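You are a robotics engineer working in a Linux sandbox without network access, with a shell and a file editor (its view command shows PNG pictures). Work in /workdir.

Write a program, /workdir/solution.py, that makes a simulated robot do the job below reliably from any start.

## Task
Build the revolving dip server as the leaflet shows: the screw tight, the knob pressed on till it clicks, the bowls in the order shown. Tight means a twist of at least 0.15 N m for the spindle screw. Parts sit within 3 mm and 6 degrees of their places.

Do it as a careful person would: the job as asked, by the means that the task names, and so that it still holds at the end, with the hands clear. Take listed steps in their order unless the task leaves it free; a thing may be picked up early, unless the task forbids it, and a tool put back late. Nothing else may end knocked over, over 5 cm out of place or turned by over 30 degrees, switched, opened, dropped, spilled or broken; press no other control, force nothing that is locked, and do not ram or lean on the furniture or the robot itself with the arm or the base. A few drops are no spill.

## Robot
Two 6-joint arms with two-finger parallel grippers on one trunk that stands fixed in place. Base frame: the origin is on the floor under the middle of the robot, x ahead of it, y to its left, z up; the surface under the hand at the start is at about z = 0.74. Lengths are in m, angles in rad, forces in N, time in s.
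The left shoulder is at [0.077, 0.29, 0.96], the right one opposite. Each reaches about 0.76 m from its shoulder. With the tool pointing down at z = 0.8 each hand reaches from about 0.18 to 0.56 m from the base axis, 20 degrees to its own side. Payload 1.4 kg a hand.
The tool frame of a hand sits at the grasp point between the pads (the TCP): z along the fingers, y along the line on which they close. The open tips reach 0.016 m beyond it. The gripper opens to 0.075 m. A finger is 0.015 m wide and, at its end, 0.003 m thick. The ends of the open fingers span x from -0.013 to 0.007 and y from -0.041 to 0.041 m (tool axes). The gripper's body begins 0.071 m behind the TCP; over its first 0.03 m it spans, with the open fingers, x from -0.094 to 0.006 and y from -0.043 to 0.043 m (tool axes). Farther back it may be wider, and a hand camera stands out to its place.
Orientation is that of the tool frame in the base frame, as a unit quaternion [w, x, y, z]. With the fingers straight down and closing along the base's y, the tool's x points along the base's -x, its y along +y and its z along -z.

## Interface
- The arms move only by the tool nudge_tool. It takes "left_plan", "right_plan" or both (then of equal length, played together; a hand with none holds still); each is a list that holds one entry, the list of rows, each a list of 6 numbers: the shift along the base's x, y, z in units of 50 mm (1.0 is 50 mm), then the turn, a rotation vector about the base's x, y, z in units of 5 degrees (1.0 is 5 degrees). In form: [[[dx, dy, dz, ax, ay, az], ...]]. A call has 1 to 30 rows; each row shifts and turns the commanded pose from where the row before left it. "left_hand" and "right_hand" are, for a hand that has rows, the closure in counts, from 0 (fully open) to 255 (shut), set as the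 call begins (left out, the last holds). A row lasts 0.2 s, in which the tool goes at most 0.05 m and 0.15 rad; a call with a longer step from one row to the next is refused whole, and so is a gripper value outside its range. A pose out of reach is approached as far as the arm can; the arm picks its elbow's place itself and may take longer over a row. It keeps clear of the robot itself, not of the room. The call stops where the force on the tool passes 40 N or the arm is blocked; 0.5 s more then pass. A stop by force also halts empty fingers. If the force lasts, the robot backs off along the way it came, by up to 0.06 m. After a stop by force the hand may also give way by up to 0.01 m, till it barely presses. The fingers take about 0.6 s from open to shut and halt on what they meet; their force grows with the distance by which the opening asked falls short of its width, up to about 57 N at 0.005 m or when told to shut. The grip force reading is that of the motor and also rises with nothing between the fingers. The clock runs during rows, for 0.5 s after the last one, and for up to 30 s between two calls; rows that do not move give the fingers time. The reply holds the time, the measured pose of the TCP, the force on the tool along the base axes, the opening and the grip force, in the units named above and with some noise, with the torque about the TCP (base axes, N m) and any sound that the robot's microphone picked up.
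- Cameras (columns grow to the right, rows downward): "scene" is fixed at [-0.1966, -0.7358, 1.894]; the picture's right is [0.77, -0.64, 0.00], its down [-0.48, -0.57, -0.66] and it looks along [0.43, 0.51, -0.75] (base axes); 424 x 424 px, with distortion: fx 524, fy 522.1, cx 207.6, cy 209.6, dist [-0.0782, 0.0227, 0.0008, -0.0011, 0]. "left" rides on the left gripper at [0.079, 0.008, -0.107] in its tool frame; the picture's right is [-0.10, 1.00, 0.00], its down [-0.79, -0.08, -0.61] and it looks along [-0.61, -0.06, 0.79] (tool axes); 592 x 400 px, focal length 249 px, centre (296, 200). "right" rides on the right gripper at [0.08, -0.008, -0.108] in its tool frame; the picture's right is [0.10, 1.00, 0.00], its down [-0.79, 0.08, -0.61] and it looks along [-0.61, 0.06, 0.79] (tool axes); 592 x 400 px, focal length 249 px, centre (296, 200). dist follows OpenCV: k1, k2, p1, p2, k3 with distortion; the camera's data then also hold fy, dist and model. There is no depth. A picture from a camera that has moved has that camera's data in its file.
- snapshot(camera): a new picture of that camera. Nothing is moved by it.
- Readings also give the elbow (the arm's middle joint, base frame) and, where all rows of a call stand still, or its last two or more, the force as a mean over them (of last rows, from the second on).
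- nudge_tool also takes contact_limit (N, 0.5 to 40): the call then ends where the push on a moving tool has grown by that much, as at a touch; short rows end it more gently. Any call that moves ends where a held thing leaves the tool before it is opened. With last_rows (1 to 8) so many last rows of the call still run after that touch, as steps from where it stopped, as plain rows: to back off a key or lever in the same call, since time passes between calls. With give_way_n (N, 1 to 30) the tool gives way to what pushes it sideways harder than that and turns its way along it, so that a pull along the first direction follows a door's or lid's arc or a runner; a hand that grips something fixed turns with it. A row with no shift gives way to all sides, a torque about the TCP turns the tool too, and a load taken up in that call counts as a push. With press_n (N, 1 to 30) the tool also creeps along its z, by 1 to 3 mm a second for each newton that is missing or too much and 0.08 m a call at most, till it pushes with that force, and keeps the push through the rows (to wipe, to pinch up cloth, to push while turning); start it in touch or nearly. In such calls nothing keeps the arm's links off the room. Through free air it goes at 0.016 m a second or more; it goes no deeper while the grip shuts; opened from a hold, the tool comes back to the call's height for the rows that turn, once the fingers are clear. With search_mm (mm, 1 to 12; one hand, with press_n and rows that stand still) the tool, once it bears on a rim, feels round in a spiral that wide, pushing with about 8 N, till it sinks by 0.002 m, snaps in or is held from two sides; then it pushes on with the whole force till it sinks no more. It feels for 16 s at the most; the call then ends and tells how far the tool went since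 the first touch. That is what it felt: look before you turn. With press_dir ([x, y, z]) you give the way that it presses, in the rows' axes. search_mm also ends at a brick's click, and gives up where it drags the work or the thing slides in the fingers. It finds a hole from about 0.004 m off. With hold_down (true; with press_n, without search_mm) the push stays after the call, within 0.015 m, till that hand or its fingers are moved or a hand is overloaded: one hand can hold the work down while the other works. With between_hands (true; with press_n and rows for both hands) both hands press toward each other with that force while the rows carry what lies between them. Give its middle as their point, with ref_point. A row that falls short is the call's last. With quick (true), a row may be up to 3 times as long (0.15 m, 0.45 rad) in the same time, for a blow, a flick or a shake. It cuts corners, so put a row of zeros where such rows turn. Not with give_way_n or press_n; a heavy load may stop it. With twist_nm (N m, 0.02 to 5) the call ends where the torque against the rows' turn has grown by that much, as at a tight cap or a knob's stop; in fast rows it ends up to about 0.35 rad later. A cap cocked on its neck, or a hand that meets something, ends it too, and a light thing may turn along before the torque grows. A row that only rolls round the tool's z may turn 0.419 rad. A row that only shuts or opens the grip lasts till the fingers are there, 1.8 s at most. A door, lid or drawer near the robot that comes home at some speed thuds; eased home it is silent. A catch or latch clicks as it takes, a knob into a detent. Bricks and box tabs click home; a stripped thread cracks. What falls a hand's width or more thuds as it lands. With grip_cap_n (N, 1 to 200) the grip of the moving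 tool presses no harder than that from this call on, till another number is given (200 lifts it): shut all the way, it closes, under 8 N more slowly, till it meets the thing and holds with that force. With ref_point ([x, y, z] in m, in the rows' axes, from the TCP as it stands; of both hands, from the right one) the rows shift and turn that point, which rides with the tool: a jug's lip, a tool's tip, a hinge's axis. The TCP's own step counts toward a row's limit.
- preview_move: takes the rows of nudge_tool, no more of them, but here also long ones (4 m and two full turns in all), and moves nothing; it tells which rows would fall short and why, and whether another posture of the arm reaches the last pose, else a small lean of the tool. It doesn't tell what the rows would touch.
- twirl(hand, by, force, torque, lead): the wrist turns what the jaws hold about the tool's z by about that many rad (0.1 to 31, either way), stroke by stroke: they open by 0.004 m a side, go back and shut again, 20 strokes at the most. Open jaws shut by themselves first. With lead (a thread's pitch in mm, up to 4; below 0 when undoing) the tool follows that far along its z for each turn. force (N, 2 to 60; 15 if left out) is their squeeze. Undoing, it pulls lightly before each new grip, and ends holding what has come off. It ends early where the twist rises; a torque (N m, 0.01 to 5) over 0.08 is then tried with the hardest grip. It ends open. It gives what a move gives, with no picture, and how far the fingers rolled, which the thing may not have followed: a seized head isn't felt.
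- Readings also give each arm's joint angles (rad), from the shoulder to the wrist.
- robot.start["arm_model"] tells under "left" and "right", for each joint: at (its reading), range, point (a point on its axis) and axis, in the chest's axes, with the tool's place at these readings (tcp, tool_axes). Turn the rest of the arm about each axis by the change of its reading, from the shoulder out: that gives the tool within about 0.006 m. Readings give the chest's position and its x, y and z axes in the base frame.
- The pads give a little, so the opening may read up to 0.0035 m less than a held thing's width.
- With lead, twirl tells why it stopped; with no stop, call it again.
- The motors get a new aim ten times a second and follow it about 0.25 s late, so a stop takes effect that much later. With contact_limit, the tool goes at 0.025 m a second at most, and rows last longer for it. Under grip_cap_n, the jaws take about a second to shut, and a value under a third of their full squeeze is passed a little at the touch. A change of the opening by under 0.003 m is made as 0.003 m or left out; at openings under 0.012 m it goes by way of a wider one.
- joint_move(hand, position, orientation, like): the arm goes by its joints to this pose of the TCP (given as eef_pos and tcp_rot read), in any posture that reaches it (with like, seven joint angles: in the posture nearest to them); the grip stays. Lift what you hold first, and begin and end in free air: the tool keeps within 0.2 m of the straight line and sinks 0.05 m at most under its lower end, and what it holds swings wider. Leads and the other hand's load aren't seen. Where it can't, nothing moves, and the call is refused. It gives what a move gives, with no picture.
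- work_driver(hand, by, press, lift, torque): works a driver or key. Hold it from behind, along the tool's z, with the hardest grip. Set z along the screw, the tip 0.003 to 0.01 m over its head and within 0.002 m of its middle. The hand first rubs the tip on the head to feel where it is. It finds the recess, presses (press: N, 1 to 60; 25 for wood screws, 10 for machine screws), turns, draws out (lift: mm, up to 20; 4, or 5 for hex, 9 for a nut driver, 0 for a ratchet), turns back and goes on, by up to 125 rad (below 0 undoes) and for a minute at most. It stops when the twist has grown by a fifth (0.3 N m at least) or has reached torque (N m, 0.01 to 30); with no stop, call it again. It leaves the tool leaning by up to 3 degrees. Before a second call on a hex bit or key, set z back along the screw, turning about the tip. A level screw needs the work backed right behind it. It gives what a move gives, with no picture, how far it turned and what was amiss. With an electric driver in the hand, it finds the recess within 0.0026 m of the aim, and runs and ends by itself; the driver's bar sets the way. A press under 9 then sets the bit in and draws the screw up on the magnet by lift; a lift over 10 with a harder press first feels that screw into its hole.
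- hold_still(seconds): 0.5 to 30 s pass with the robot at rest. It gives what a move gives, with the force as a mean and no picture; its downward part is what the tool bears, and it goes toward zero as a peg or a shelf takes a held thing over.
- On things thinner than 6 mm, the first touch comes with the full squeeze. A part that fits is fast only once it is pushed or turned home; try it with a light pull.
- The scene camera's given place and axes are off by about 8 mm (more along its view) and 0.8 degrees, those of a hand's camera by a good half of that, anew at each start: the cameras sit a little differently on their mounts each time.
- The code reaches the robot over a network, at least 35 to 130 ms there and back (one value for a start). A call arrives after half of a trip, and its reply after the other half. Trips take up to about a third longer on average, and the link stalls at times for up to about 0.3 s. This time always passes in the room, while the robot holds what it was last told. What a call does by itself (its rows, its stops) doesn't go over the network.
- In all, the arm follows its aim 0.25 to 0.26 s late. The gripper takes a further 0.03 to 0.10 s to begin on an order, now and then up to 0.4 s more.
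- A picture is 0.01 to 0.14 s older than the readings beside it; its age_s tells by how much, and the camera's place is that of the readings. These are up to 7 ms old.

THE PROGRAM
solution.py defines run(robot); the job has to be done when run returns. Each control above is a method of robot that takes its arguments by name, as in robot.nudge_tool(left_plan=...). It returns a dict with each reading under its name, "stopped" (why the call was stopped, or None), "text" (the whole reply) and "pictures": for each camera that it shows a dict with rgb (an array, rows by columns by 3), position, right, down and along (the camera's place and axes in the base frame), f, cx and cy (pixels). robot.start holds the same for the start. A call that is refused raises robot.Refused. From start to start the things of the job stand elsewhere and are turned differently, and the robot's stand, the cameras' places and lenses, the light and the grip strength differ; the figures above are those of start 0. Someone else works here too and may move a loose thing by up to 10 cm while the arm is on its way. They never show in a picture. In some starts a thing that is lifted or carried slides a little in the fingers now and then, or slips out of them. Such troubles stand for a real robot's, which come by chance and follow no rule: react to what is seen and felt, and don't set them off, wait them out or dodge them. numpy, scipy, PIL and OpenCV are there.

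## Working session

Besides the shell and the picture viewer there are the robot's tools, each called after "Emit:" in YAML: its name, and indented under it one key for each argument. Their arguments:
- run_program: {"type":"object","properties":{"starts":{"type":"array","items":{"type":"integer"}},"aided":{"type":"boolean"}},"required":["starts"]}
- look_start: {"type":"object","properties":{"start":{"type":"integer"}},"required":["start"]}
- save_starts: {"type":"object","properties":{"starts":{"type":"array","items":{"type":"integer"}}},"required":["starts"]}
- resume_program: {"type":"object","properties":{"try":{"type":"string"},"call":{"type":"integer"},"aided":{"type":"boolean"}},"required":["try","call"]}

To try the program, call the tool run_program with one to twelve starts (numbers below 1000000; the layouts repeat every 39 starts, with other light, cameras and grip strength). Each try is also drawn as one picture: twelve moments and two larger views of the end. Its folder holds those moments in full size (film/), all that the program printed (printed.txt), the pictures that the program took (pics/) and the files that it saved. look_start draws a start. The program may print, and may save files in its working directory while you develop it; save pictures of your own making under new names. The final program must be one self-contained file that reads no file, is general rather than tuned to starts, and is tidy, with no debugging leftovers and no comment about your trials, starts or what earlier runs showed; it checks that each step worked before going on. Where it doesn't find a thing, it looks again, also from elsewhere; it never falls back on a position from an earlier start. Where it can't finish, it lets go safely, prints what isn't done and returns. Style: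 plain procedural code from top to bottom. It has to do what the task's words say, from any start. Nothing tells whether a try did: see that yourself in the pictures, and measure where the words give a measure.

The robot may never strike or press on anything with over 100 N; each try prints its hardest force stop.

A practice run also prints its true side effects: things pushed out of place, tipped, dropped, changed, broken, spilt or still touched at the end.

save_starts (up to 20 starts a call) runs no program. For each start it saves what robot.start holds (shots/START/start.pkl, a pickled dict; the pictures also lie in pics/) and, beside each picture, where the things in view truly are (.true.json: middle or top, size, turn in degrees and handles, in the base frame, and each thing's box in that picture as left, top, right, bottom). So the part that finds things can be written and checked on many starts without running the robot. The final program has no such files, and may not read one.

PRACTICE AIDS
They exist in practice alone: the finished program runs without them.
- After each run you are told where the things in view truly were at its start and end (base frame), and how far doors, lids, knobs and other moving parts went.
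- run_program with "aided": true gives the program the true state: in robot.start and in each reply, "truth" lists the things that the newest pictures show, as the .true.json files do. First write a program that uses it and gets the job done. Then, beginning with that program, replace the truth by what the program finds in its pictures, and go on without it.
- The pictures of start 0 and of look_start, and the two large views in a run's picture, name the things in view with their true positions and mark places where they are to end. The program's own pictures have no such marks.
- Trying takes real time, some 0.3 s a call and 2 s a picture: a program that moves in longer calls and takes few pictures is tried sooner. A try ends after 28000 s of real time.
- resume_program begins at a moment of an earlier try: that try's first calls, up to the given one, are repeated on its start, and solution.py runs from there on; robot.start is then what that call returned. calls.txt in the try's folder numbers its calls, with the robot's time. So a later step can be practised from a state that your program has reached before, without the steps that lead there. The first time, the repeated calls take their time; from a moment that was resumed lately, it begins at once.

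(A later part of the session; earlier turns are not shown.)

Emit:
run_program:
  starts: [0,3,13,17,21,27,30,34]
  aided: true

```text
start 0: the simulator could not run this start; take another

start 3: the program ran to its end; ended at 1077 s after 704 calls; force stops 0; side effects: none; picture: runs/021_start3/film.png
truly, at the start (base frame, m): server base middle [0.368, 0.091, 0.772], turned 166.0 degrees; ball glide middle [0.223, 0.518, 0.759], turned 36.0 degrees; ball glide middle [0.265, 0.426, 0.759], turned 44.0 degrees; ball glide middle [0.235, 0.383, 0.759], turned 27.0 degrees; ball glide middle [0.242, 0.343, 0.759], turned -90.0 degrees; ball glide middle [0.242, 0.285, 0.759], turned -90.0 degrees; ball glide middle [0.297, 0.282, 0.759], turned -90.0 degrees; spindle bush middle [0.259, -0.072, 0.772], turned -177.0 degrees; server top middle [0.458, 0.486, 0.765], turned 60.0 degrees; stepped washer middle [0.253, -0.174, 0.759], turned -90.0 degrees; walnut dip bowl middle [0.405, -0.191, 0.764], turned -111.0 degrees; cherry dip bowl middle [0.532, -0.31, 0.764], turned 100.0 degrees; purpleheart dip bowl middle [0.503, -0.081, 0.764], turned -68.0 degrees; oak dip bowl middle [0.418, -0.3, 0.764], turned -90.0 degrees; padauk dip bowl middle [0.498, -0.195, 0.764], turned -116.0 degrees; spindle screw middle [0.25, -0.284, 0.754], turned -82.0 degrees
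truly, at the end (base frame, m): server base middle [0.368, 0.091, 0.772], turned 166.0 degrees; spindle bush middle [0.368, 0.091, 0.784], turned -146.0 degrees; server top middle [0.368, 0.092, 0.791], turned 1.0 degrees; stepped washer middle [0.368, 0.092, 0.81], turned -138.0 degrees; walnut dip bowl middle [0.405, -0.191, 0.764], turned -111.0 degrees; cherry dip bowl middle [0.532, -0.31, 0.764], turned 100.0 degrees; purpleheart dip bowl middle [0.503, -0.081, 0.764], turned -68.0 degrees; oak dip bowl middle [0.418, -0.3, 0.764], turned -90.0 degrees; padauk dip bowl middle [0.498, -0.195, 0.764], turned -116.0 degrees; spindle screw middle [0.25, -0.283, 0.754], turned -82.0 degrees; dome knob middle [0.344, -0.083, 0.77], turned -103.0 degrees; blue tee hex key middle [0.329, -0.255, 0.797], turned -91.0 degrees; first server parts board middle [0.38, 0.4, 0.744], turned -90.0 degrees; second server parts board middle [0.378, -0.205, 0.764], turned -90.0 degrees
Not done: the  screw could not be fitted

start 13: the program ran to its end; ended at 1702 s after 1098 calls; force stops 0; side effects: none; picture: runs/021_start13/film.png
truly, at the start (base frame, m): server base middle [0.452, -0.049, 0.772], turned 3.0 degrees; ball glide middle [0.196, 0.203, 0.751], turned 91.0 degrees; ball glide middle [0.242, 0.307, 0.759], turned -90.0 degrees; ball glide middle [0.242, 0.25, 0.759], turned -90.0 degrees; ball glide middle [0.275, 0.173, 0.759], turned 36.0 degrees; ball glide middle [0.222, 0.123, 0.759], turned -72.0 degrees; ball glide middle [0.275, 0.128, 0.759], turned 80.0 degrees; spindle bush middle [0.225, -0.374, 0.772], turned -162.0 degrees; server top middle [0.433, 0.302, 0.765], turned -96.0 degrees; stepped washer middle [0.257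, -0.304, 0.759], turned -91.0 degrees; walnut dip bowl middle [0.321, -0.291, 0.764], turned -28.0 degrees; cherry dip bowl middle [0.505, -0.433, 0.764], turned -91.0 degrees; purpleheart dip bowl middle [0.473, -0.257, 0.764], turned 51.0 degrees; oak dip bowl middle [0.38, -0.466, 0.764], turned 4.0 degrees; padauk dip bowl middle [0.506, -0.343, 0.764], turned -91.0 degrees; spindle screw middle [0.37, -0.371, 0.754], turned -168.0 degrees
truly, at the end (base frame, m): server base middle [0.402, 0.005, 0.772], turned 3.0 degrees; ball glide middle [0.196, 0.203, 0.751], turned 91.0 degrees; ball glide middle [0.363, 0.063, 0.764], turned -138.0 degrees; ball glide middle [0.37, -0.057, 0.764], turned 149.0 degrees; ball glide middle [0.433, 0.068, 0.764], turned 110.0 degrees; ball glide middle [0.331, 0.001, 0.764], turned -116.0 degrees; ball glide middle [0.471, 0.009, 0.764], turned 110.0 degrees; spindle bush middle [0.225, -0.374, 0.772], turned -162.0 degrees; server top middle [0.433, 0.302, 0.765], turned -96.0 degrees; stepped washer middle [0.257, -0.304, 0.759], turned -91.0 degrees; walnut dip bowl middle [0.321, -0.291, 0.764], turned -28.0 degrees; cherry dip bowl middle [0.505, -0.433, 0.764], turned -91.0 degrees; purpleheart dip bowl middle [0.473, -0.257, 0.764], turned 51.0 degrees; oak dip bowl middle [0.38, -0.466, 0.764], turned 4.0 degrees; padauk dip bowl middle [0.506, -0.343, 0.764], turned -91.0 degrees; spindle screw middle [0.37, -0.371, 0.754], turned -168.0 degrees
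Not done: the  glide could not be fitted

start 17: the simulator could not run this start; take another

start 21: the program ran to its end; ended at 1233 s after 827 calls; force stops 0; side effects: server top on the floor; server top is still touched; picture: runs/021_start21/film.png
truly, at the start (base frame, m): server base middle [0.528, -0.023, 0.772], turned -83.0 degrees; ball glide middle [0.402, 0.361, 0.759], turned -86.0 degrees; ball glide middle [0.406, 0.303, 0.759], turned -86.0 degrees; ball glide middle [0.439, 0.155, 0.759], turned 99.0 degrees; ball glide middle [0.638, 0.151, 0.759], turned 63.0 degrees; ball glide middle [0.542, 0.141, 0.759], turned 44.0 degrees; ball glide middle [0.495, 0.139, 0.759], turned -20.0 degrees; spindle bush middle [0.371, -0.397, 0.772], turned -149.0 degrees; server top middle [0.6, 0.352, 0.765], turned 151.0 degrees; stepped washer middle [0.405, -0.31, 0.759], turned -90.0 degrees; walnut dip bowl middle [0.646, -0.276, 0.764], turned 2.0 degrees; cherry dip bowl middle [0.669, -0.47, 0.764], turned 176.0 degrees; purpleheart dip bowl middle [0.666, -0.201, 0.764], turned 3.0 degrees; oak dip bowl middle [0.57, -0.435, 0.764], turned -90.0 degrees; padauk dip bowl middle [0.556, -0.332, 0.764], turned 40.0 degrees; spindle screw middle [0.438, -0.356, 0.754], turned -89.0 degrees
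truly, at the end (base frame, m): server base middle [0.42, 0.002, 0.772], turned -89.0 degrees; ball glide middle [0.359, 0.037, 0.764], turned -145.0 degrees; ball glide middle [0.48, 0.038, 0.764], turned -115.0 degrees; ball glide middle [0.419, 0.072, 0.764], turned 84.0 degrees; ball glide middle [0.481, -0.032, 0.764], turned 33.0 degrees; ball glide middle [0.42, -0.068, 0.764], turned 14.0 degrees; ball glide middle [0.36, -0.034, 0.764], turned -50.0 degrees; spindle bush middle [0.42, 0.002, 0.784], turned -89.0 degrees; server top middle [0.217, -0.001, 0.071], turned 51.0 degrees; stepped washer middle [0.405, -0.31, 0.759], turned -90.0 degrees; walnut dip bowl middle [0.646, -0.276, 0.764], turned 2.0 degrees; cherry dip bowl middle [0.669, -0.47, 0.764], turned 176.0 degrees; purpleheart dip bowl middle [0.666, -0.201, 0.764], turned 3.0 degrees; oak dip bowl middle [0.57, -0.435, 0.764], turned -90.0 degrees; padauk dip bowl middle [0.556, -0.332, 0.764], turned 40.0 degrees; spindle screw middle [0.438, -0.356, 0.754], turned -89.0 degrees
Not done: the  top could not be fitted

start 27: the program ran to its end; ended at 1076 s after 782 calls; force stops 1, the hardest at 46 N; side effects: none; picture: runs/021_start27/film.png
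truly, at the start (base frame, m): server base middle [0.47, 0.109, 0.772], turned -10.0 degrees; ball glide middle [0.436, 0.323, 0.759], turned -39.0 degrees; ball glide middle [0.609, 0.234, 0.751], turned -1.0 degrees; ball glide middle [0.386, 0.517, 0.759], turned 142.0 degrees; ball glide middle [0.509, 0.316, 0.759], turned 16.0 degrees; ball glide middle [0.504, 0.261, 0.759], turned -161.0 degrees; ball glide middle [0.383, 0.288, 0.759], turned -84.0 degrees; spindle bush middle [0.323, -0.085, 0.772], turned -149.0 degrees; server top middle [0.576, 0.51, 0.765], turned 35.0 degrees; stepped washer middle [0.355, -0.16, 0.759], turned -90.0 degrees; walnut dip bowl middle [0.502, -0.214, 0.764], turned -40.0 degrees; cherry dip bowl middle [0.605, -0.285, 0.764], turned -90.0 degrees; purpleheart dip bowl middle [0.61, -0.089, 0.764], turned -172.0 degrees; oak dip bowl middle [0.401, -0.071, 0.764], turned -146.0 degrees; padauk dip bowl middle [0.605, -0.195, 0.764], turned -90.0 degrees; spindle screw middle [0.425, -0.16, 0.754], turned 68.0 degrees
truly, at the end (base frame, m): server base middle [0.397, 0.071, 0.772], turned 6.0 degrees; ball glide middle [0.425, 0.136, 0.764], turned -78.0 degrees; ball glide middle [0.327, 0.064, 0.764], turned 61.0 degrees; ball glide middle [0.438, 0.015, 0.764], turned -17.0 degrees; ball glide middle [0.368, 0.008, 0.764], turned 159.0 degrees; ball glide middle [0.356, 0.128, 0.764], turned -113.0 degrees; spindle bush middle [0.323, -0.085, 0.772], turned -149.0 degrees; server top middle [0.576, 0.51, 0.765], turned 35.0 degrees; stepped washer middle [0.355, -0.16, 0.759], turned -90.0 degrees; walnut dip bowl middle [0.502, -0.214, 0.764], turned -40.0 degrees; cherry dip bowl middle [0.605, -0.285, 0.764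], turned -90.0 degrees; purpleheart dip bowl middle [0.61, -0.089, 0.764], turned -172.0 degrees; oak dip bowl middle [0.401, -0.071, 0.764], turned -146.0 degrees; padauk dip bowl middle [0.605, -0.195, 0.764], turned -90.0 degrees; spindle screw middle [0.425, -0.16, 0.754], turned 68.0 degrees; dome knob middle [0.483, -0.099, 0.77], turned -17.0 degrees
Not done: the  glide could not be fitted

start 30: the simulator could not run this start; take another

start 34: the program ran to its end; ended at 1782 s after 1147 calls; force stops 0; side effects: none; picture: runs/021_start34/film.png
truly, at the start (base frame, m): server base middle [0.589, -0.037, 0.772], turned 73.0 degrees; ball glide middle [0.411, 0.37, 0.759], turned 88.0 degrees; ball glide middle [0.373, 0.323, 0.759], turned 44.0 degrees; ball glide middle [0.392, 0.25, 0.759], turned -90.0 degrees; ball glide middle [0.392, 0.192, 0.759], turned -90.0 degrees; ball glide middle [0.5, 0.136, 0.759], turned 170.0 degrees; ball glide middle [0.568, 0.128, 0.759], turned 101.0 degrees; spindle bush middle [0.445, -0.239, 0.772], turned -120.0 degrees; server top middle [0.603, 0.334, 0.765], turned -15.0 degrees; stepped washer middle [0.405, -0.31, 0.759], turned -90.0 degrees; walnut dip bowl middle [0.57, -0.345, 0.764], turned -90.0 degrees; cherry dip bowl middle [0.655, -0.435, 0.764], turned -90.0 degrees; purpleheart dip bowl middle [0.672, -0.21, 0.764], turned -113.0 degrees; oak dip bowl middle [0.559, -0.476, 0.764], turned -105.0 degrees; padauk dip bowl middle [0.655, -0.345, 0.764], turned -90.0 degrees; spindle screw middle [0.427, -0.423, 0.754], turned -94.0 degrees
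truly, at the end (base frame, m): server base middle [0.411, -0.033, 0.772], turned 54.0 degrees; server top middle [0.411, -0.033, 0.791], turned -33.0 degrees; walnut dip bowl middle [0.406, 0.047, 0.796], turned 29.0 degrees; cherry dip bowl middle [0.333, -0.014, 0.796], turned -62.0 degrees; purpleheart dip bowl middle [0.368, -0.1, 0.796], turned -106.0 degrees; oak dip bowl middle [0.462, -0.095, 0.796], turned -55.0 degrees; padauk dip bowl middle [0.486, -0.004, 0.796], turned -36.0 degrees; dome knob middle [0.411, -0.033, 0.815], turned -131.0 degrees; blue tee hex key middle [0.482, -0.39, 0.797], turned -90.0 degrees; second server parts board middle [0.53, -0.34, 0.764], turned -90.0 degrees; first server parts board middle [0.53, 0.25, 0.744], turned -90.0 degrees; workshop drawing middle [0.39, 0.78, 0.88], its own corners [[0.478, 0.686, 0.88], [0.449, 0.894, 0.88], [0.302, 0.874, 0.88], [0.331, 0.666, 0.88]], 100% lying open; finishing pyramid middle [0.619, 0.657, 0.9], turned 90.0 degrees
The dip server is built.
```

```bash
cd /workdir; ls -d runs/021*; N=22 python3 rep.py '021*'
```

```text
runs/021_start0
runs/021_start13
runs/021_start17
runs/021_start21
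runs/021_start27
runs/021_start3
runs/021_start30
runs/021_start34
/workdir/runs/021_start0 no notes
021_start3 | Not done: the  screw could not be fitted | [704] 1830s strokes []  
     205:retry glide; 224:retry glide; 232:retry glide; 272:retry glide; 283:retry glide; 293:retry glide; 301:retry glide; 309:retry glide; 322:retry glide; 330:retry glide; 400:retry bush; 477:retry washer; 489:retry washer; 498:retry washer; 509:retry washer; 517:retry washer; 524:retry washer; 531:retry washer; 532:NOT IN washer; 569:retry washer; 583:retry washer; 600:retry washer ...
021_start13 | Not done: the  glide could not be fitted | [1098] 2192s strokes []  
     103:dragged [0.3849 0.0051 0.74 ] [0.3838 0.0048 0; 149:refind glide NONE; 149:SEARCH glide; 204:refind glide NONE; 204:SEARCH glide; 280:refind glide NONE; 280:SEARCH glide; 363:refind glide NONE; 363:SEARCH glide; 418:refind glide NONE; 418:SEARCH glide; 464:refind glide NONE; 464:SEARCH glide; 542:stage glide; 548:refind glide NONE; 548:SEARCH glide; 621:retry glide; 628:NO WAY glide []; 628:SEARCH glide; 668:NO WAY glide []; 668:SEARCH glide; 708:NO WAY glide [] ...
/workdir/runs/021_start17 no notes
021_start21 | Not done: the  top could not be fitted | [827] 1947s strokes []  
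     101:dragged [0.4395 0.0081 0.74 ] [0.445 0.0061 0.; 290:retry glide; 329:retry bush; 340:retry bush; 374:NOT IN top; 379:!  ['heard: thud']; 380:SEARCH top; 420:NO WAY top []; 420:SEARCH top; 466:refind top NONE; 466:SEARCH top; 506:NO WAY top []; 506:SEARCH top; 546:NO WAY top []; 546:SEARCH top; 586:NO WAY top []; 586:SEARCH top; 626:NO WAY top []; 626:SEARCH top; 666:NO WAY top []; 666:SEARCH top; 706:NO WAY top [] ...
021_start27 | Not done: the  glide could not be fitted | [782] 1894s strokes []  
     99:dragged [0.3881 0.0769 0.74 ] [0.3871 0.0778 0; 260:stage glide; 279:stage glide; 311:!  26 : the force on the tool passed its limit at 46 N (the readings a; 312:!  ['left : row 1 (row 1: joint 4 at its end (1 is at the shoulder); s; 313:!  ['left : row 1 (row 1: joint 4 at its end (1 is at the shoulder); s; 314:!  ['left : row 1 (row 1: joint 4 at its end (1 is at the shoulder); s; 315:!  ['left : row 1 (row 1: joint 4 at its end (1 is at the shoulder); s; 316:!  ['left : row 1 (row 1: joint 4 at its end (1 is at the shoulder); s; 319:!  ['left : row 1 (row 1: joint 4 at its end (1 is at the shoulder); s; 322:!  ['left : row 1 (row 1: joint 4 at its end (1 is at the shoulder); s; 325:!  ['left : row 1 (row 1: joint 4 at its end (1 is at the shoulder); s; 328:!  ['left : row 1 (row 1: joint 4 at its end (1 is at the shoulder); s; 329:!  ['left : row 1 (row 1: joint 4 at its end (1 is at the shoulder); s; 330:!  ['left : row 1 (row 1: joint 4 at its end (1 is at the shoulder); s; 331:!  ['left : row 1 (row 1: joint 4 at its end (1 is at the shoulder); s; 334:!  ['left : row 1 (row 1: joint 4 at its end (1 is at the shoulder); s; 335:!  ['left : row 1 (row 1: joint 4 at its end (1 is at the shoulder); s; 336:!  ['left : row 1 (row 1: joint 4 at its end (1 is at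 the shoulder); s; 339:!  ['left : row 1 (row 1: joint 4 at its end (1 is at the shoulder); s; 340:!  ['left : row 1 (row 1: joint 4 at its end (1 is at the shoulder); s; 341:!  ['left : row 1 (row 1: joint 4 at its end (1 is at the shoulder); s ...
/workdir/runs/021_start30 no notes
021_start34 | The dip server is built. | [1147] 2869s strokes ['89', '45', '58', '7'] 5.91 snap
     101:dragged [0.4393 0.0065 0.74 ] [0.4473 0.0033 0; 297:NO WAY glide []; 297:SEARCH glide; 508:retry screw; 519:retry screw; 539:retry screw; 556:retry screw; 564:retry screw; 581:retry screw; 595:retry screw; 596:NOT IN screw; 930:retry bowl; 974:retry bowl; 985:retry bowl; 997:retry bowl; 1011:retry bowl; 1022:retry bowl; 1031:refind bowl NONE; 1031:SEARCH bowl; 1106:retry bowl; 1124:retry bowl; 1133:retry bowl 
```

```bash
cd /workdir && ls runs/021_start0 runs/021_start0/pics | head; cat runs/021_start0/printed.txt 2>/dev/null | tail -3; awk -F'[][]' '$2>=186 && $2<=232' runs/021_start3/notes.txt | cut -c1-170
```

```text
runs/021_start0:
pics
printed.txt
solution.py

runs/021_start0/pics:
000_left.json
000_left.png
000_right.json
000_right.png
[186]    held 0.81 35 [-0.4  0.3 -0.7] [ 0.001  0.    -0.   ] [0.3 0.3 0.8]
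[186]    server 0.76 168 [-1.1  1.1  0.2] [0.    0.004 0.001] [0.1 0.1 0.1]
[187]    approach [ 0.1 -1.2 -0.7]
[188]    approach [1.7 1.1 2.6]
[189]    approach [-0.4  0.3 -0.9]
[191]    held 0.86 37 [-0.7  0.6  2.7] [-0.003  0.001 -0.   ] [0.3 0.3 0.9]
[191]    server 0.68 122 [-0.   0.3  0.5] [0.007 0.006 0.003] [0.1 0.1 0.1]
[191]    hover glide err [-5.4  1.1  2.6] tilt 0 0 z [0.765, 0.786] believed [-0.9  1.2 14.1] true [-0.1  0.2 11.6]
[192]    approach [0.1 0.4 0.7]
[194]    held 0.89 39 [-0.7  0.6  1.4] [-0.001 -0.001 -0.   ] [0.3 0.3 0.8]
[194]    server 0.68 122 [-0.  -0.   0.6] [0.008 0.006 0.   ] [0.1 0.1 0.1]
[194]    hover glide err [-5.9  1.8  4. ] tilt 0 0 z [0.764, 0.785] believed [-0.4  0.9 14.5] true [ 0.8 -0.8 10.5]
[196]    lowered left [317.5  38.1 779.3] F [-0.3, -0.5, 5.7] w 0.0207 gf 21.9000
[198]    held 0.76 19 [ 0.1  0.1 -0.2] [-0.005  0.    -0.001] [0.6 0.6 1.2]
[198]    server 0.67 114 [ 0.6 -0.8 -0.1] [ 0.008  0.004 -0.   ] [0.1 0.1 0.1]
[198]    lowered glide err [-5.5  1.2  4. ] tilt 1 0 z [0.754, 0.776] believed [-0.6  1.1  5.3] true [ 0.8 -0.9  1.3]
[200]    approach [ 0.6 -0.2 -1.2]
[202]    held 0.89 39 [0.  0.4 0.4] [-0.001  0.002  0.   ] [0.3 0.3 0.7]
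[202]    server 0.73 130 [-0.5  1.1  0.6] [ 0.009  0.007 -0.001] [0.1 0.1 0.1]
[202]    hover glide err [-6.   1.8  4. ] tilt 0 0 z [0.761, 0.782] believed [ 0.4 -0.5 11.6] true [ 1.9 -1.9  7.6]
[203]    lowered left [318.3  36.8 785.6] F [-0.7, -0.1, 5.2] w 0.0207 gf 21.6000
[205]    held 0.80 20 [-0.2 -0.   0.4] [-0.003 -0.005  0.   ] [0.6 0.6 1.2]
[205]    server 0.71 125 [ 0.3 -0.8  0.1] [0.008 0.006 0.   ] [0.1 0.1 0.1]
[205]    lowered glide err [-5.9  1.4  4. ] tilt 0 1 z [0.761, 0.782] believed [ 0.3 -0.2 12.1] true [ 2.  -1.9  8.1]
[207]    approach [-1.4 -0.5  0.4]
[208]    approach [ 2.  -0.2  1.6]
[209]    approach [-0.6 -1.7 -0.3]
[211]    held 0.89 39 [-0.  -0.   0.4] [-0.005 -0.005  0.001] [0.3 0.3 0.8]
[211]    server 0.72 129 [-0.1  0.5  1. ] [0.008 0.007 0.   ] [0.1 0.1 0.1]
[211]    hover glide err [-6.   2.5  5.1] tilt 0 1 z [0.761, 0.782] believed [-0.8 -1.6 12.2] true [ 0.9 -3.9  7.1]
[212]    approach [-1.2 -0.3 -0.3]
[213]    approach [ 1.8  0.6 -0.5]
[214]    approach [ 0.3 -1.4 -0.4]
[216]    held 0.84 37 [ 0.7 -0.1 -0.5] [-0.005 -0.006  0.001] [0.2 0.3 0.7]
[216]    server 0.68 121 [-0.1  0.3  0.6] [0.01  0.008 0.   ] [0.1 0.1 0.1]
[216]    hover glide err [-6.2  2.7  4.6] tilt 0 0 z [0.761, 0.782] believed [ 1.1 -2.6 12.1] true [ 2.9 -4.9  7.6]
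[217]    approach [1.4 0.7 0.3]
[218]    approach [-0.8 -0.8 -0.4]
[219]    approach [-0.2 -1.4 -0.3]
[221]    held 0.86 37 [-0.3  0.  -0.7] [ 0.003 -0.007 -0.   ] [0.3 0.3 0.9]
[221]    server 0.70 126 [-0.6  0.1  0.6] [0.01  0.008 0.   ] [0.1 0.1 0.1]
[221]    hover glide err [-6.6  2.3  4. ] tilt 1 1 z [0.761, 0.782] believed [ 0.3 -1.9 11.4] true [ 2.  -3.8  7.5]
[222]    lowered left [317.9  35.  785.5] F [0.2, -0.6, 5.7] w 0.0207 gf 21.3000
[224]    held 0.68 17 [ 0.3 -0.3 -0.2] [0.001 0.001 0.   ] [0.6 0.6 1.2]
[224]    server 0.73 132 [ 0.8 -0.7  0.1] [0.008 0.006 0.   ] [0.1 0.1 0.1]
[224]    lowered glide err [-5.9  1.6  3.1] tilt 1 1 z [0.761, 0.782] believed [ 0.2 -2.  11.2] true [ 2.  -3.8  8.1]
[226]    approach [ 0.4  0.6 -0.4]
[228]    held 0.84 36 [ 0.4 -0.7 -1.6] [-0.013  0.002  0.001] [0.3 0.3 0.9]
[228]    server 0.67 119 [-0.7  0.7  0.7] [ 0.008  0.007 -0.001] [0.1 0.1 0.1]
[228]    hover glide err [-5.9  1.   3.1] tilt 1 1 z [0.762, 0.783] believed [-0.1  0.5 10.5] true [0.9 0.  7.4]
[230]    lowered left [316.9  38.7 779.3] F [-0.6, 0.0, 4.1] w 0.0207 gf 21.4000
[232]    held 0.80 20 [ 0.2 -0.3  0.4] [-0.005 -0.001  0.   ] [0.6 0.6 1.2]
[232]    server 0.68 116 [ 0.4 -0.4  0.1] [ 0.01   0.005 -0.   ] [0.1 0.1 0.1]
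[232]    lowered glide err [-5.5  0.3  2.8] tilt 1 1 z [0.755, 0.776] believed [-0.   0.2  3.9] true [ 0.9 -0.   1.1]
```

```bash
cd /workdir && L(){ awk -F'[][]' -v a=$2 -v b=$3 '$2>=a && $2<=b' runs/021_start$1/notes.txt | grep -v "approach\|  server\|  held\|lowered left\|lowered right\|spare\|wood\|stock" | sed 's/  */ /g; s/ err \[[^]]*\]//' | cut -c1-130; }; echo S3; L 3 385 400; L 3 445 500;  L 3 600 704 | head -14; echo S34; L 34 475 566; L 34 600 640; L 34 905 990
```

```text
S3
[389] lowered bush tilt 3 2 z [0.785, 0.833] believed [ 0.2 0.1 24.1] true [-0.5 0.5 25.3]
[393] hover bush tilt 1 0 z [0.809, 0.856] believed [-0.5 -0. 47.5] true [-1.2 0.1 48.7]
[400] lowered bush tilt 1 1 z [0.761, 0.808] believed [0.2 0.4 0.1] true [ 0.2 -0.1 -0. ]
[447] refind 0.88 49 [ 0.6 1.6 -1.3] [ 0. 59.]
[447] refind washer tilt 0 0 z [0.755, 0.764]
[450] shut right [ 245.7 -176.6 772.2] F [-0.7, -0.3, 0.9] w 0.0289 gf 22.6000
[450] grasp [-1.8 -0.2 -1.3]
[453] lifted washer tilt 1 1 z [0.772, 0.782]
[462] hover washer tilt 2 0 z [0.807, 0.817] believed [-0.6 -1.5 4. ] true [-1.1 -2. 4.4]
[465] hover washer tilt 2 0 z [0.812, 0.822] believed [-0.1 0.6 9.3] true [-0.1 -0.1 9.4]
[468] lowered washer tilt 2 1 z [0.806, 0.816] believed [-0.5 0.3 3.2] true [-0.1 1. 3.7]
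[474] hover washer tilt 2 0 z [0.809, 0.819] believed [ 0.1 -1.1 6.5] true [-0. -1.1 6.4]
[477] lowered washer tilt 1 0 z [0.806, 0.816] believed [-0.5 -0.1 3.6] true [-0.1 0.9 3.6]
[483] hover washer tilt 2 1 z [0.807, 0.817] believed [-0.2 -1.1 4.5] true [-0.1 -0.1 4.5]
[486] hover washer tilt 1 0 z [0.81, 0.82] believed [0.8 1. 7.9] true [1. 1.9 7.4]
[489] lowered washer tilt 1 0 z [0.806, 0.816] believed [0.3 0.7 3.9] true [-0.1 1.9 3.9]
[495] hover washer tilt 3 1 z [0.812, 0.823] believed [-0.9 -1. 9.7] true [-1.1 -0.2 9.4]
[498] lowered washer tilt 3 1 z [0.805, 0.816] believed [-0.8 -0.7 3.5] true [-0.2 0.8 3.7]
[600] lowered washer tilt 1 3 z [0.805, 0.815] believed [-0.2 -0.1 2.3] true [-0.2 1.1 2.8]
[604] sits 0.83 53 0.63 [0.1 0.1 1.6] [ 0.021 -0.003 -0. ]
[604] released washer tilt 0 3 z [0.805, 0.814]
[604] ===== 9 screw t=816
[604] move screw right 32.5 [ 0.232 -0.292 0.752] [42. 20. 90. 20.] [ 0.425 -0.142 0.752]
[609] refind 0.77 39 [ 0.5 -0.1 0.8] [79. 43.]
[609] refind screw tilt 79 79 z [0.744, 0.765]
[610] shut right [ 249.5 -281.2 792.7] F [0.2, 1.1, 0.9] w 0.0278 gf 0.0000
[610] NOT TAKEN [ 3.4 -0.7 24.5] 0.0278
[612] move screw right 33.8 [ 0.233 -0.292 0.753] [-47. 20. 90. 20.] [ 0.447 -0.12 0.752]
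[617] refind 0.75 42 [ 0.9 -0.3 -0.5] [79. 42.]
[617] refind screw tilt 79 79 z [0.744, 0.765]
[618] shut right [ 240.3 -282. 789. ] F [-0.5, 0.2, 0.9] w 0.0396 gf 0.2000
[618] NOT TAKEN [-0.6 -0.4 22. ] 0.0396
S34
[476] shut right [ 419.9 -410. 765.1] F [-0.5, 0.0, 0.7] w 0.0117 gf 21.7000
[476] grasp [-1. 0.3 0.7]
[479] lifted screw tilt 79 79 z [0.764, 0.785]
[489] hover screw tilt 1 0 z [0.813, 0.839] believed [ 0. 0.4 15.5] true [-0.1 -0.2 11.5]
[493] lowered screw tilt 0 1 z [0.803, 0.829] believed [-0.7 0.1 6.2] true [ 0. -0.1 1.8]
[499] hover screw tilt 2 1 z [0.814, 0.841] believed [ 4.3 7.1 17.8] true [ 5.1 6.9 13.5]
[504] hover screw tilt 9 0 z [0.811, 0.84] believed [ 0. 0.7 16.7] true [ 0.1 0.8 11.5]
[508] lowered screw tilt 0 0 z [0.803, 0.829] believed [ 1. -1.5 6.1] true [ 0. -0.1 1.8]
[512] hover screw tilt 2 0 z [0.814, 0.841] believed [ 5.2 2.5 17. ] true [ 4.1 4.7 13.4]
[515] hover screw tilt 2 0 z [0.812, 0.838] believed [ 1.4 -1.1 15.3] true [ 0.1 0.8 10.7]
[519] lowered screw tilt 0 0 z [0.803, 0.829] believed [ 1.2 -1.4 6.5] true [ 0.2 -0.1 2. ]
[525] hover screw tilt 2 1 z [0.814, 0.841] believed [ 3.3 6.9 17.5] true [ 2.1 8.8 13.5]
[530] hover screw tilt 2 0 z [0.814, 0.84] believed [ 0.7 1.1 16.9] true [-1. 2.7 12.4]
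[535] hover screw tilt 1 0 z [0.81, 0.837] believed [-1.3 -0.2 13.3] true [-2.9 1.7 8.6]
[539] lowered screw tilt 2 0 z [0.804, 0.83] believed [-0.7 0. 6.8] true [-1.9 1.7 2.5]
[545] hover screw tilt 2 1 z [0.813, 0.84] believed [ 8.2 12.9 16.7] true [ 7. 14.7 11.8]
[550] hover screw tilt 2 0 z [0.814, 0.841] believed [ 2.2 1.8 17.5] true [ 1.1 3.8 12.6]
[553] hover screw tilt 1 0 z [0.814, 0.841] believed [ 1.2 0.7 17.5] true [ 1.1 2.9 12.6]
[556] lowered screw tilt 2 1 z [0.814, 0.841] believed [ 1. 2. 17.7] true [ 1.1 3.9 13.1]
[560] hover screw tilt 1 0 z [0.811, 0.837] believed [-1.1 -0.4 14. ] true [-1. 0.8 9.6]
[564] lowered screw tilt 0 1 z [0.803, 0.829] believed [ 1.1 -1.1 6.5] true [ 0.3 -0.3 1.9]
[603] move screw right 1.7 [ 0.363 -0.167 0.74 ] [75. 15. 30. 15.] None
[608] refind 0.87 23 [-0.8 -0.5 0.1] [ 0. -26.]
[608] refind screw tilt 0 0 z [0.74, 0.766]
[612] shut right [ 361. -169.5 774.4] F [-0.4, -1.1, 0.8] w 0.0121 gf 20.7000
[612] grasp [-0.5 -0.3 -1.9]
[615] lifted screw tilt 1 1 z [0.756, 0.782]
[622] hover screw tilt 3 2 z [0.816, 0.843] believed [ 0.2 -0.9 16.5] true [ 1.1 -0.4 15.8]
[626] lowered screw tilt 0 2 z [0.803, 0.829] believed [-1.5 -2. 2.8] true [ 0.2 -0.5 1.8]
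[630] sits 0.68 17 0.03 [0.4 0.3 0.9] [-0.003 0.009 0.001]
[630] released screw tilt 0 2 z [0.803, 0.829]
[630] ===== 10 tighten t=904
[912] hover bowl tilt 2 3 z [0.79, 0.822] believed [-1.4 0.1 10.5] true [-0.7 -0.1 12.5]
[915] hover bowl tilt 2 2 z [0.793, 0.825] believed [ 0.5 -0.5 13.8] true [ 1.1 -1.1 15.3]
[919] lowered bowl tilt 1 2 z [0.785, 0.816] believed [0.5 0.6 5.6] true [1.1 2.1 7.1]
[923] hover bowl tilt 3 3 z [0.79, 0.824] believed [ 0.8 2.3 12.2] true [ 0.8 1.8 13.5]
[926] hover bowl tilt 1 2 z [0.792, 0.823] believed [-0.3 0.7 12.4] true [ 0.1 0.4 13.5]
[930] lowered bowl tilt 1 2 z [0.781, 0.812] believed [0.2 1.1 1.2] true [0.6 1.5 2.9]
[934] sits 0.66 86 0.77 [-0.2 0.5 1.4] [0. 0.008 0.004]
[934] released bowl tilt 0 2 z [0.781, 0.811]
[934] ===== 15 bowl t=1476
[934] move bowl right 10.9 [ 0.662 -0.433 0.751] [15. 45. 45. 45.] None
[939] refind 0.84 118 [ 1. -0.8 -0.8] [ 1. 17.]
[939] refind bowl tilt 0 1 z [0.749, 0.779]
[945] shut right [ 654.1 -435.8 777. ] F [-2.4, 1.1, 0.7] w 0.0508 gf 16.3000
[945] grasp [-3.4 -0.5 -3. ]
[948] lifted bowl tilt 2 3 z [0.749, 0.781]
[957] hover bowl tilt 1 0 z [0.792, 0.823] believed [ 0.2 -0.5 12.1] true [ 1.6 1.3 13.7]
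[961] lowered bowl tilt 1 1 z [0.781, 0.812] believed [ 3.9 0.9 -0.3] true [0.9 0.7 0.7]
[965] hover bowl tilt 2 2 z [0.792, 0.824] believed [ 1.2 2.7 12.5] true [ 1.2 2.6 13.8]
[970] hover bowl tilt 0 1 z [0.793, 0.824] believed [ 0.8 -0.8 11.7] true [-1.4 -1.7 13.2]
[974] lowered bowl tilt 1 1 z [0.781, 0.811] believed [ 3.3 1.4 -1.2] true [0.4 0.9 0.7]
[978] hover bowl tilt 1 1 z [0.793, 0.824] believed [-0.1 3.4 13. ] true [-0.4 2.5 14.8]
[981] hover bowl tilt 1 0 z [0.793, 0.824] believed [ 1.9 0.7 12.9] true [ 1.3 1.3 14.8]
[985] lowered bowl tilt 1 1 z [0.784, 0.815] believed [4.2 1.1 2.8] true [2.3 0.1 4.7]
[990] hover bowl tilt 0 0 z [0.793, 0.823] believed [-1.4 -3. 11.3] true [-2.3 -2.8 12.9]
```

```bash
cd /workdir && awk -F'[][]' '$2>=346 && $2<=380' runs/021_start21/notes.txt | sed 's/  */ /g' | cut -c1-150; echo; awk -F'[][]' '$2>=255 && $2<=313' runs/021_start27/notes.txt | grep -v "approach" | sed 's/  */ /g' | cut -c1-220
```

```text
[347] server 0.69 160 [-0.3 -0.9 0.2] [-0.006 0.014 -0.006] [0.1 0.1 0.2]
[347] sits 0.93 27 0.70 [0.4 0.2 2.4] [ 0.007 -0.004 -0. ]
[347] server 0.65 158 [ 0.1 -0. 0.2] [-0.005 0.011 -0.001] [0.1 0.1 0.2]
[347] sits 0.88 21 0.63 [-0.2 0.4 1.4] [ 0.009 -0.008 0. ]
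[347] server 0.68 161 [-0. 0. 0.2] [-0.002 0.008 0.004] [0.1 0.1 0.2]
[347] sits 1.00 33 0.74 [-0. 0.2 1.6] [ 0.007 -0.004 -0. ]
[347] server 0.66 155 [-0. 0. 0.4] [-0.005 0.011 -0.004] [0.1 0.1 0.2]
[347] sits 0.95 37 0.98 [ 0.1 -0.4 1. ] [ 0.006 0.001 -0.001]
[347] server 0.68 160 [-0. 0. 0.4] [-0.003 0.011 0.001] [0.1 0.1 0.2]
[347] sits 0.91 32 0.86 [ 0.2 -0.4 1.3] [ 0.002 -0.004 0. ]
[347] server 0.68 161 [-0. 0. 0.4] [-0.002 0.012 0. ] [0.1 0.1 0.2]
[347] sits 1.00 31 0.69 [ 0.3 -0.1 1.7] [ 0.006 -0.008 -0. ]
[347] server 0.69 170 [ 0. -0. 0.5] [-0.002 0.012 -0. ] [0.1 0.1 0.2]
[347] sits 0.67 44 0.89 [ 0.1 0.9 -0.8] [ 0.016 -0.002 0.001]
[347] ===== 7 top t=481
[347] move top left 4.6 [0.617 0.359 0.749] [ -0. 30. -45. 30.] None
[351] approach [ 1.1 0.1 -0.4]
[353] refind top err [18.7 9.1 -2.6] tilt 0 0 z [0.749, 0.78]
[354] approach [0.8 0.1 0. ]
[357] shut left [613.5 361.3 784.3] F [0.2, 0.1, 1.8] w 0.0348 gf 52.7000
[357] grasp [ 0.6 -0.2 -0.3]
[360] held 0.47 169 [ 0.5 -0.3 0.4] [-0.006 -0.012 -0.007] [0.1 0.1 0.1]
[360] lifted top err [19.3 8.7 -1.3] tilt 1 4 z [0.749, 0.787]
[362] approach [-11.1 1.7 -14.3]
[363] approach [-2.6 -0.1 -0.6]
[365] held 0.45 159 [ 0.2 -0.2 0.2] [-0.003 0.001 -0.004] [0.1 0.1 0.1]
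[365] server 0.88 15 [-0.5 3.2 -0. ] [ 0.004 -0.005 0.105] [1.3 2.6 1.7]
[365] server 0.20 5 [-16.7 -17.5 0.3] [ 0.001 0. -0.041] [1.3 2.6 1.6]
[368] server 0.00 0 [0. 0. 0.] [0. 0. 0.] [3. 3. 3.]
[368] server 0.00 0 [-120. -120. 0.] [0. 0. 0.] [3. 3. 3.]
[371] server 0.00 0 [0. 0. 0.] [0. 0. 0.] [3. 3. 3.]
[371] server 0.00 0 [-120. -120. 0.] [0. 0. 0.] [3. 3. 3.]
[374] server 0.00 0 [0. 0. 0.] [0. 0. 0.] [3. 3. 3.]
[374] server 0.00 0 [-120. -120. 0.] [0. 0. 0.] [3. 3. 3.]
[374] NOT IN top
[379] ! None ['heard: thud']
[380] SEARCH top

[257] server 0.64 75 [ 0.4 -0.1 0.5] [-0.002 0.004 -0.003] [0.1 0.1 0.1]
[257] sits 0.78 32 0.10 [0.2 0.1 1.1] [ 0. -0. 0.001]
[257] released glide err [-3.4 -4.9 1.5] tilt 0 1 z [0.754, 0.775]
[260] server 0.82 190 [-0.9 0.3 0.9] [-0.003 0.008 -0. ] [0.1 0.1 0.2]
[260] sits 0.93 28 0.60 [ 0.2 -0.3 1.1] [ 0.002 -0.001 0.001]
[260] ===== 5 glide t=369
[260] move glide left 48.2 [0.598 0.228 0.751] [ 1. 25. 30. 25.] [0.305 0.273 0.751]
[265] refind 0.64 31 [-2.5 4.9 0.7] [90. 80.]
[265] refind glide err [-2.7 -1.1 0.4] tilt 90 90 z [0.736, 0.765]
[270] shut left [599.9 230.8 759.2] F [0.0, -1.1, 2.7] w 0.0207 gf 22.5000
[270] grasp [-2.7 -0.1 -2.5]
[273] held 0.41 11 [-0.1 -1.3 -1.2] [-0.001 0.004 -0.002] [0.9 0.3 0.7]
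[273] lifted glide err [-1. -2.7 1.6] tilt 91 93 z [0.736, 0.766]
[279] move glide left 15.8 [0.305 0.274 0.751] [ 30. -35. -15. 45.] [0.463 0.205 0.74 ]
[284] refind 0.77 25 [-6.9 5.8 -0.1] [ 90. 121.]
[284] refind glide err [-5.2 -0.1 -0.2] tilt 90 90 z [0.736, 0.765]
[290] shut left [311.3 291.1 760.7] F [1.2, 0.3, 0.0] w 0.0205 gf 23.3000
[290] grasp [-0.4 -0.9 -0.6]
[293] held 0.38 11 [-0.3 -0.4 -0. ] [ 0. -0.001 0.004] [0.2 0.3 1.5]
[293] lifted glide err [-0.6 -3. -0.1] tilt 90 94 z [0.753, 0.782]
[298] move glide left 0.5 [0.461 0.206 0.74 ] [-15. 10. -30. 10.] None
[303] refind 0.75 42 [-1.6 -0.1 1.1] [90. 77.]
[303] refind glide err [-1.2 -0.1 0.6] tilt 90 90 z [0.737, 0.765]
[307] shut left [458.3 210.1 761.8] F [-1.9, 0.1, 2.9] w 0.0207 gf 21.9000
[307] grasp [-1.1 0.4 -0.7]
[310] held 0.23 9 [-0.2 0.1 0.2] [ 0. 0.001 -0. ] [0.8 0.4 1. ]
[310] lifted glide err [ 1.1 -6.9 0.3] tilt 91 74 z [0.748, 0.775]
[311] ! stopped in row 26 (left hand): the force on the tool passed its limit at 46 N (the readings are from after the stop) []
```

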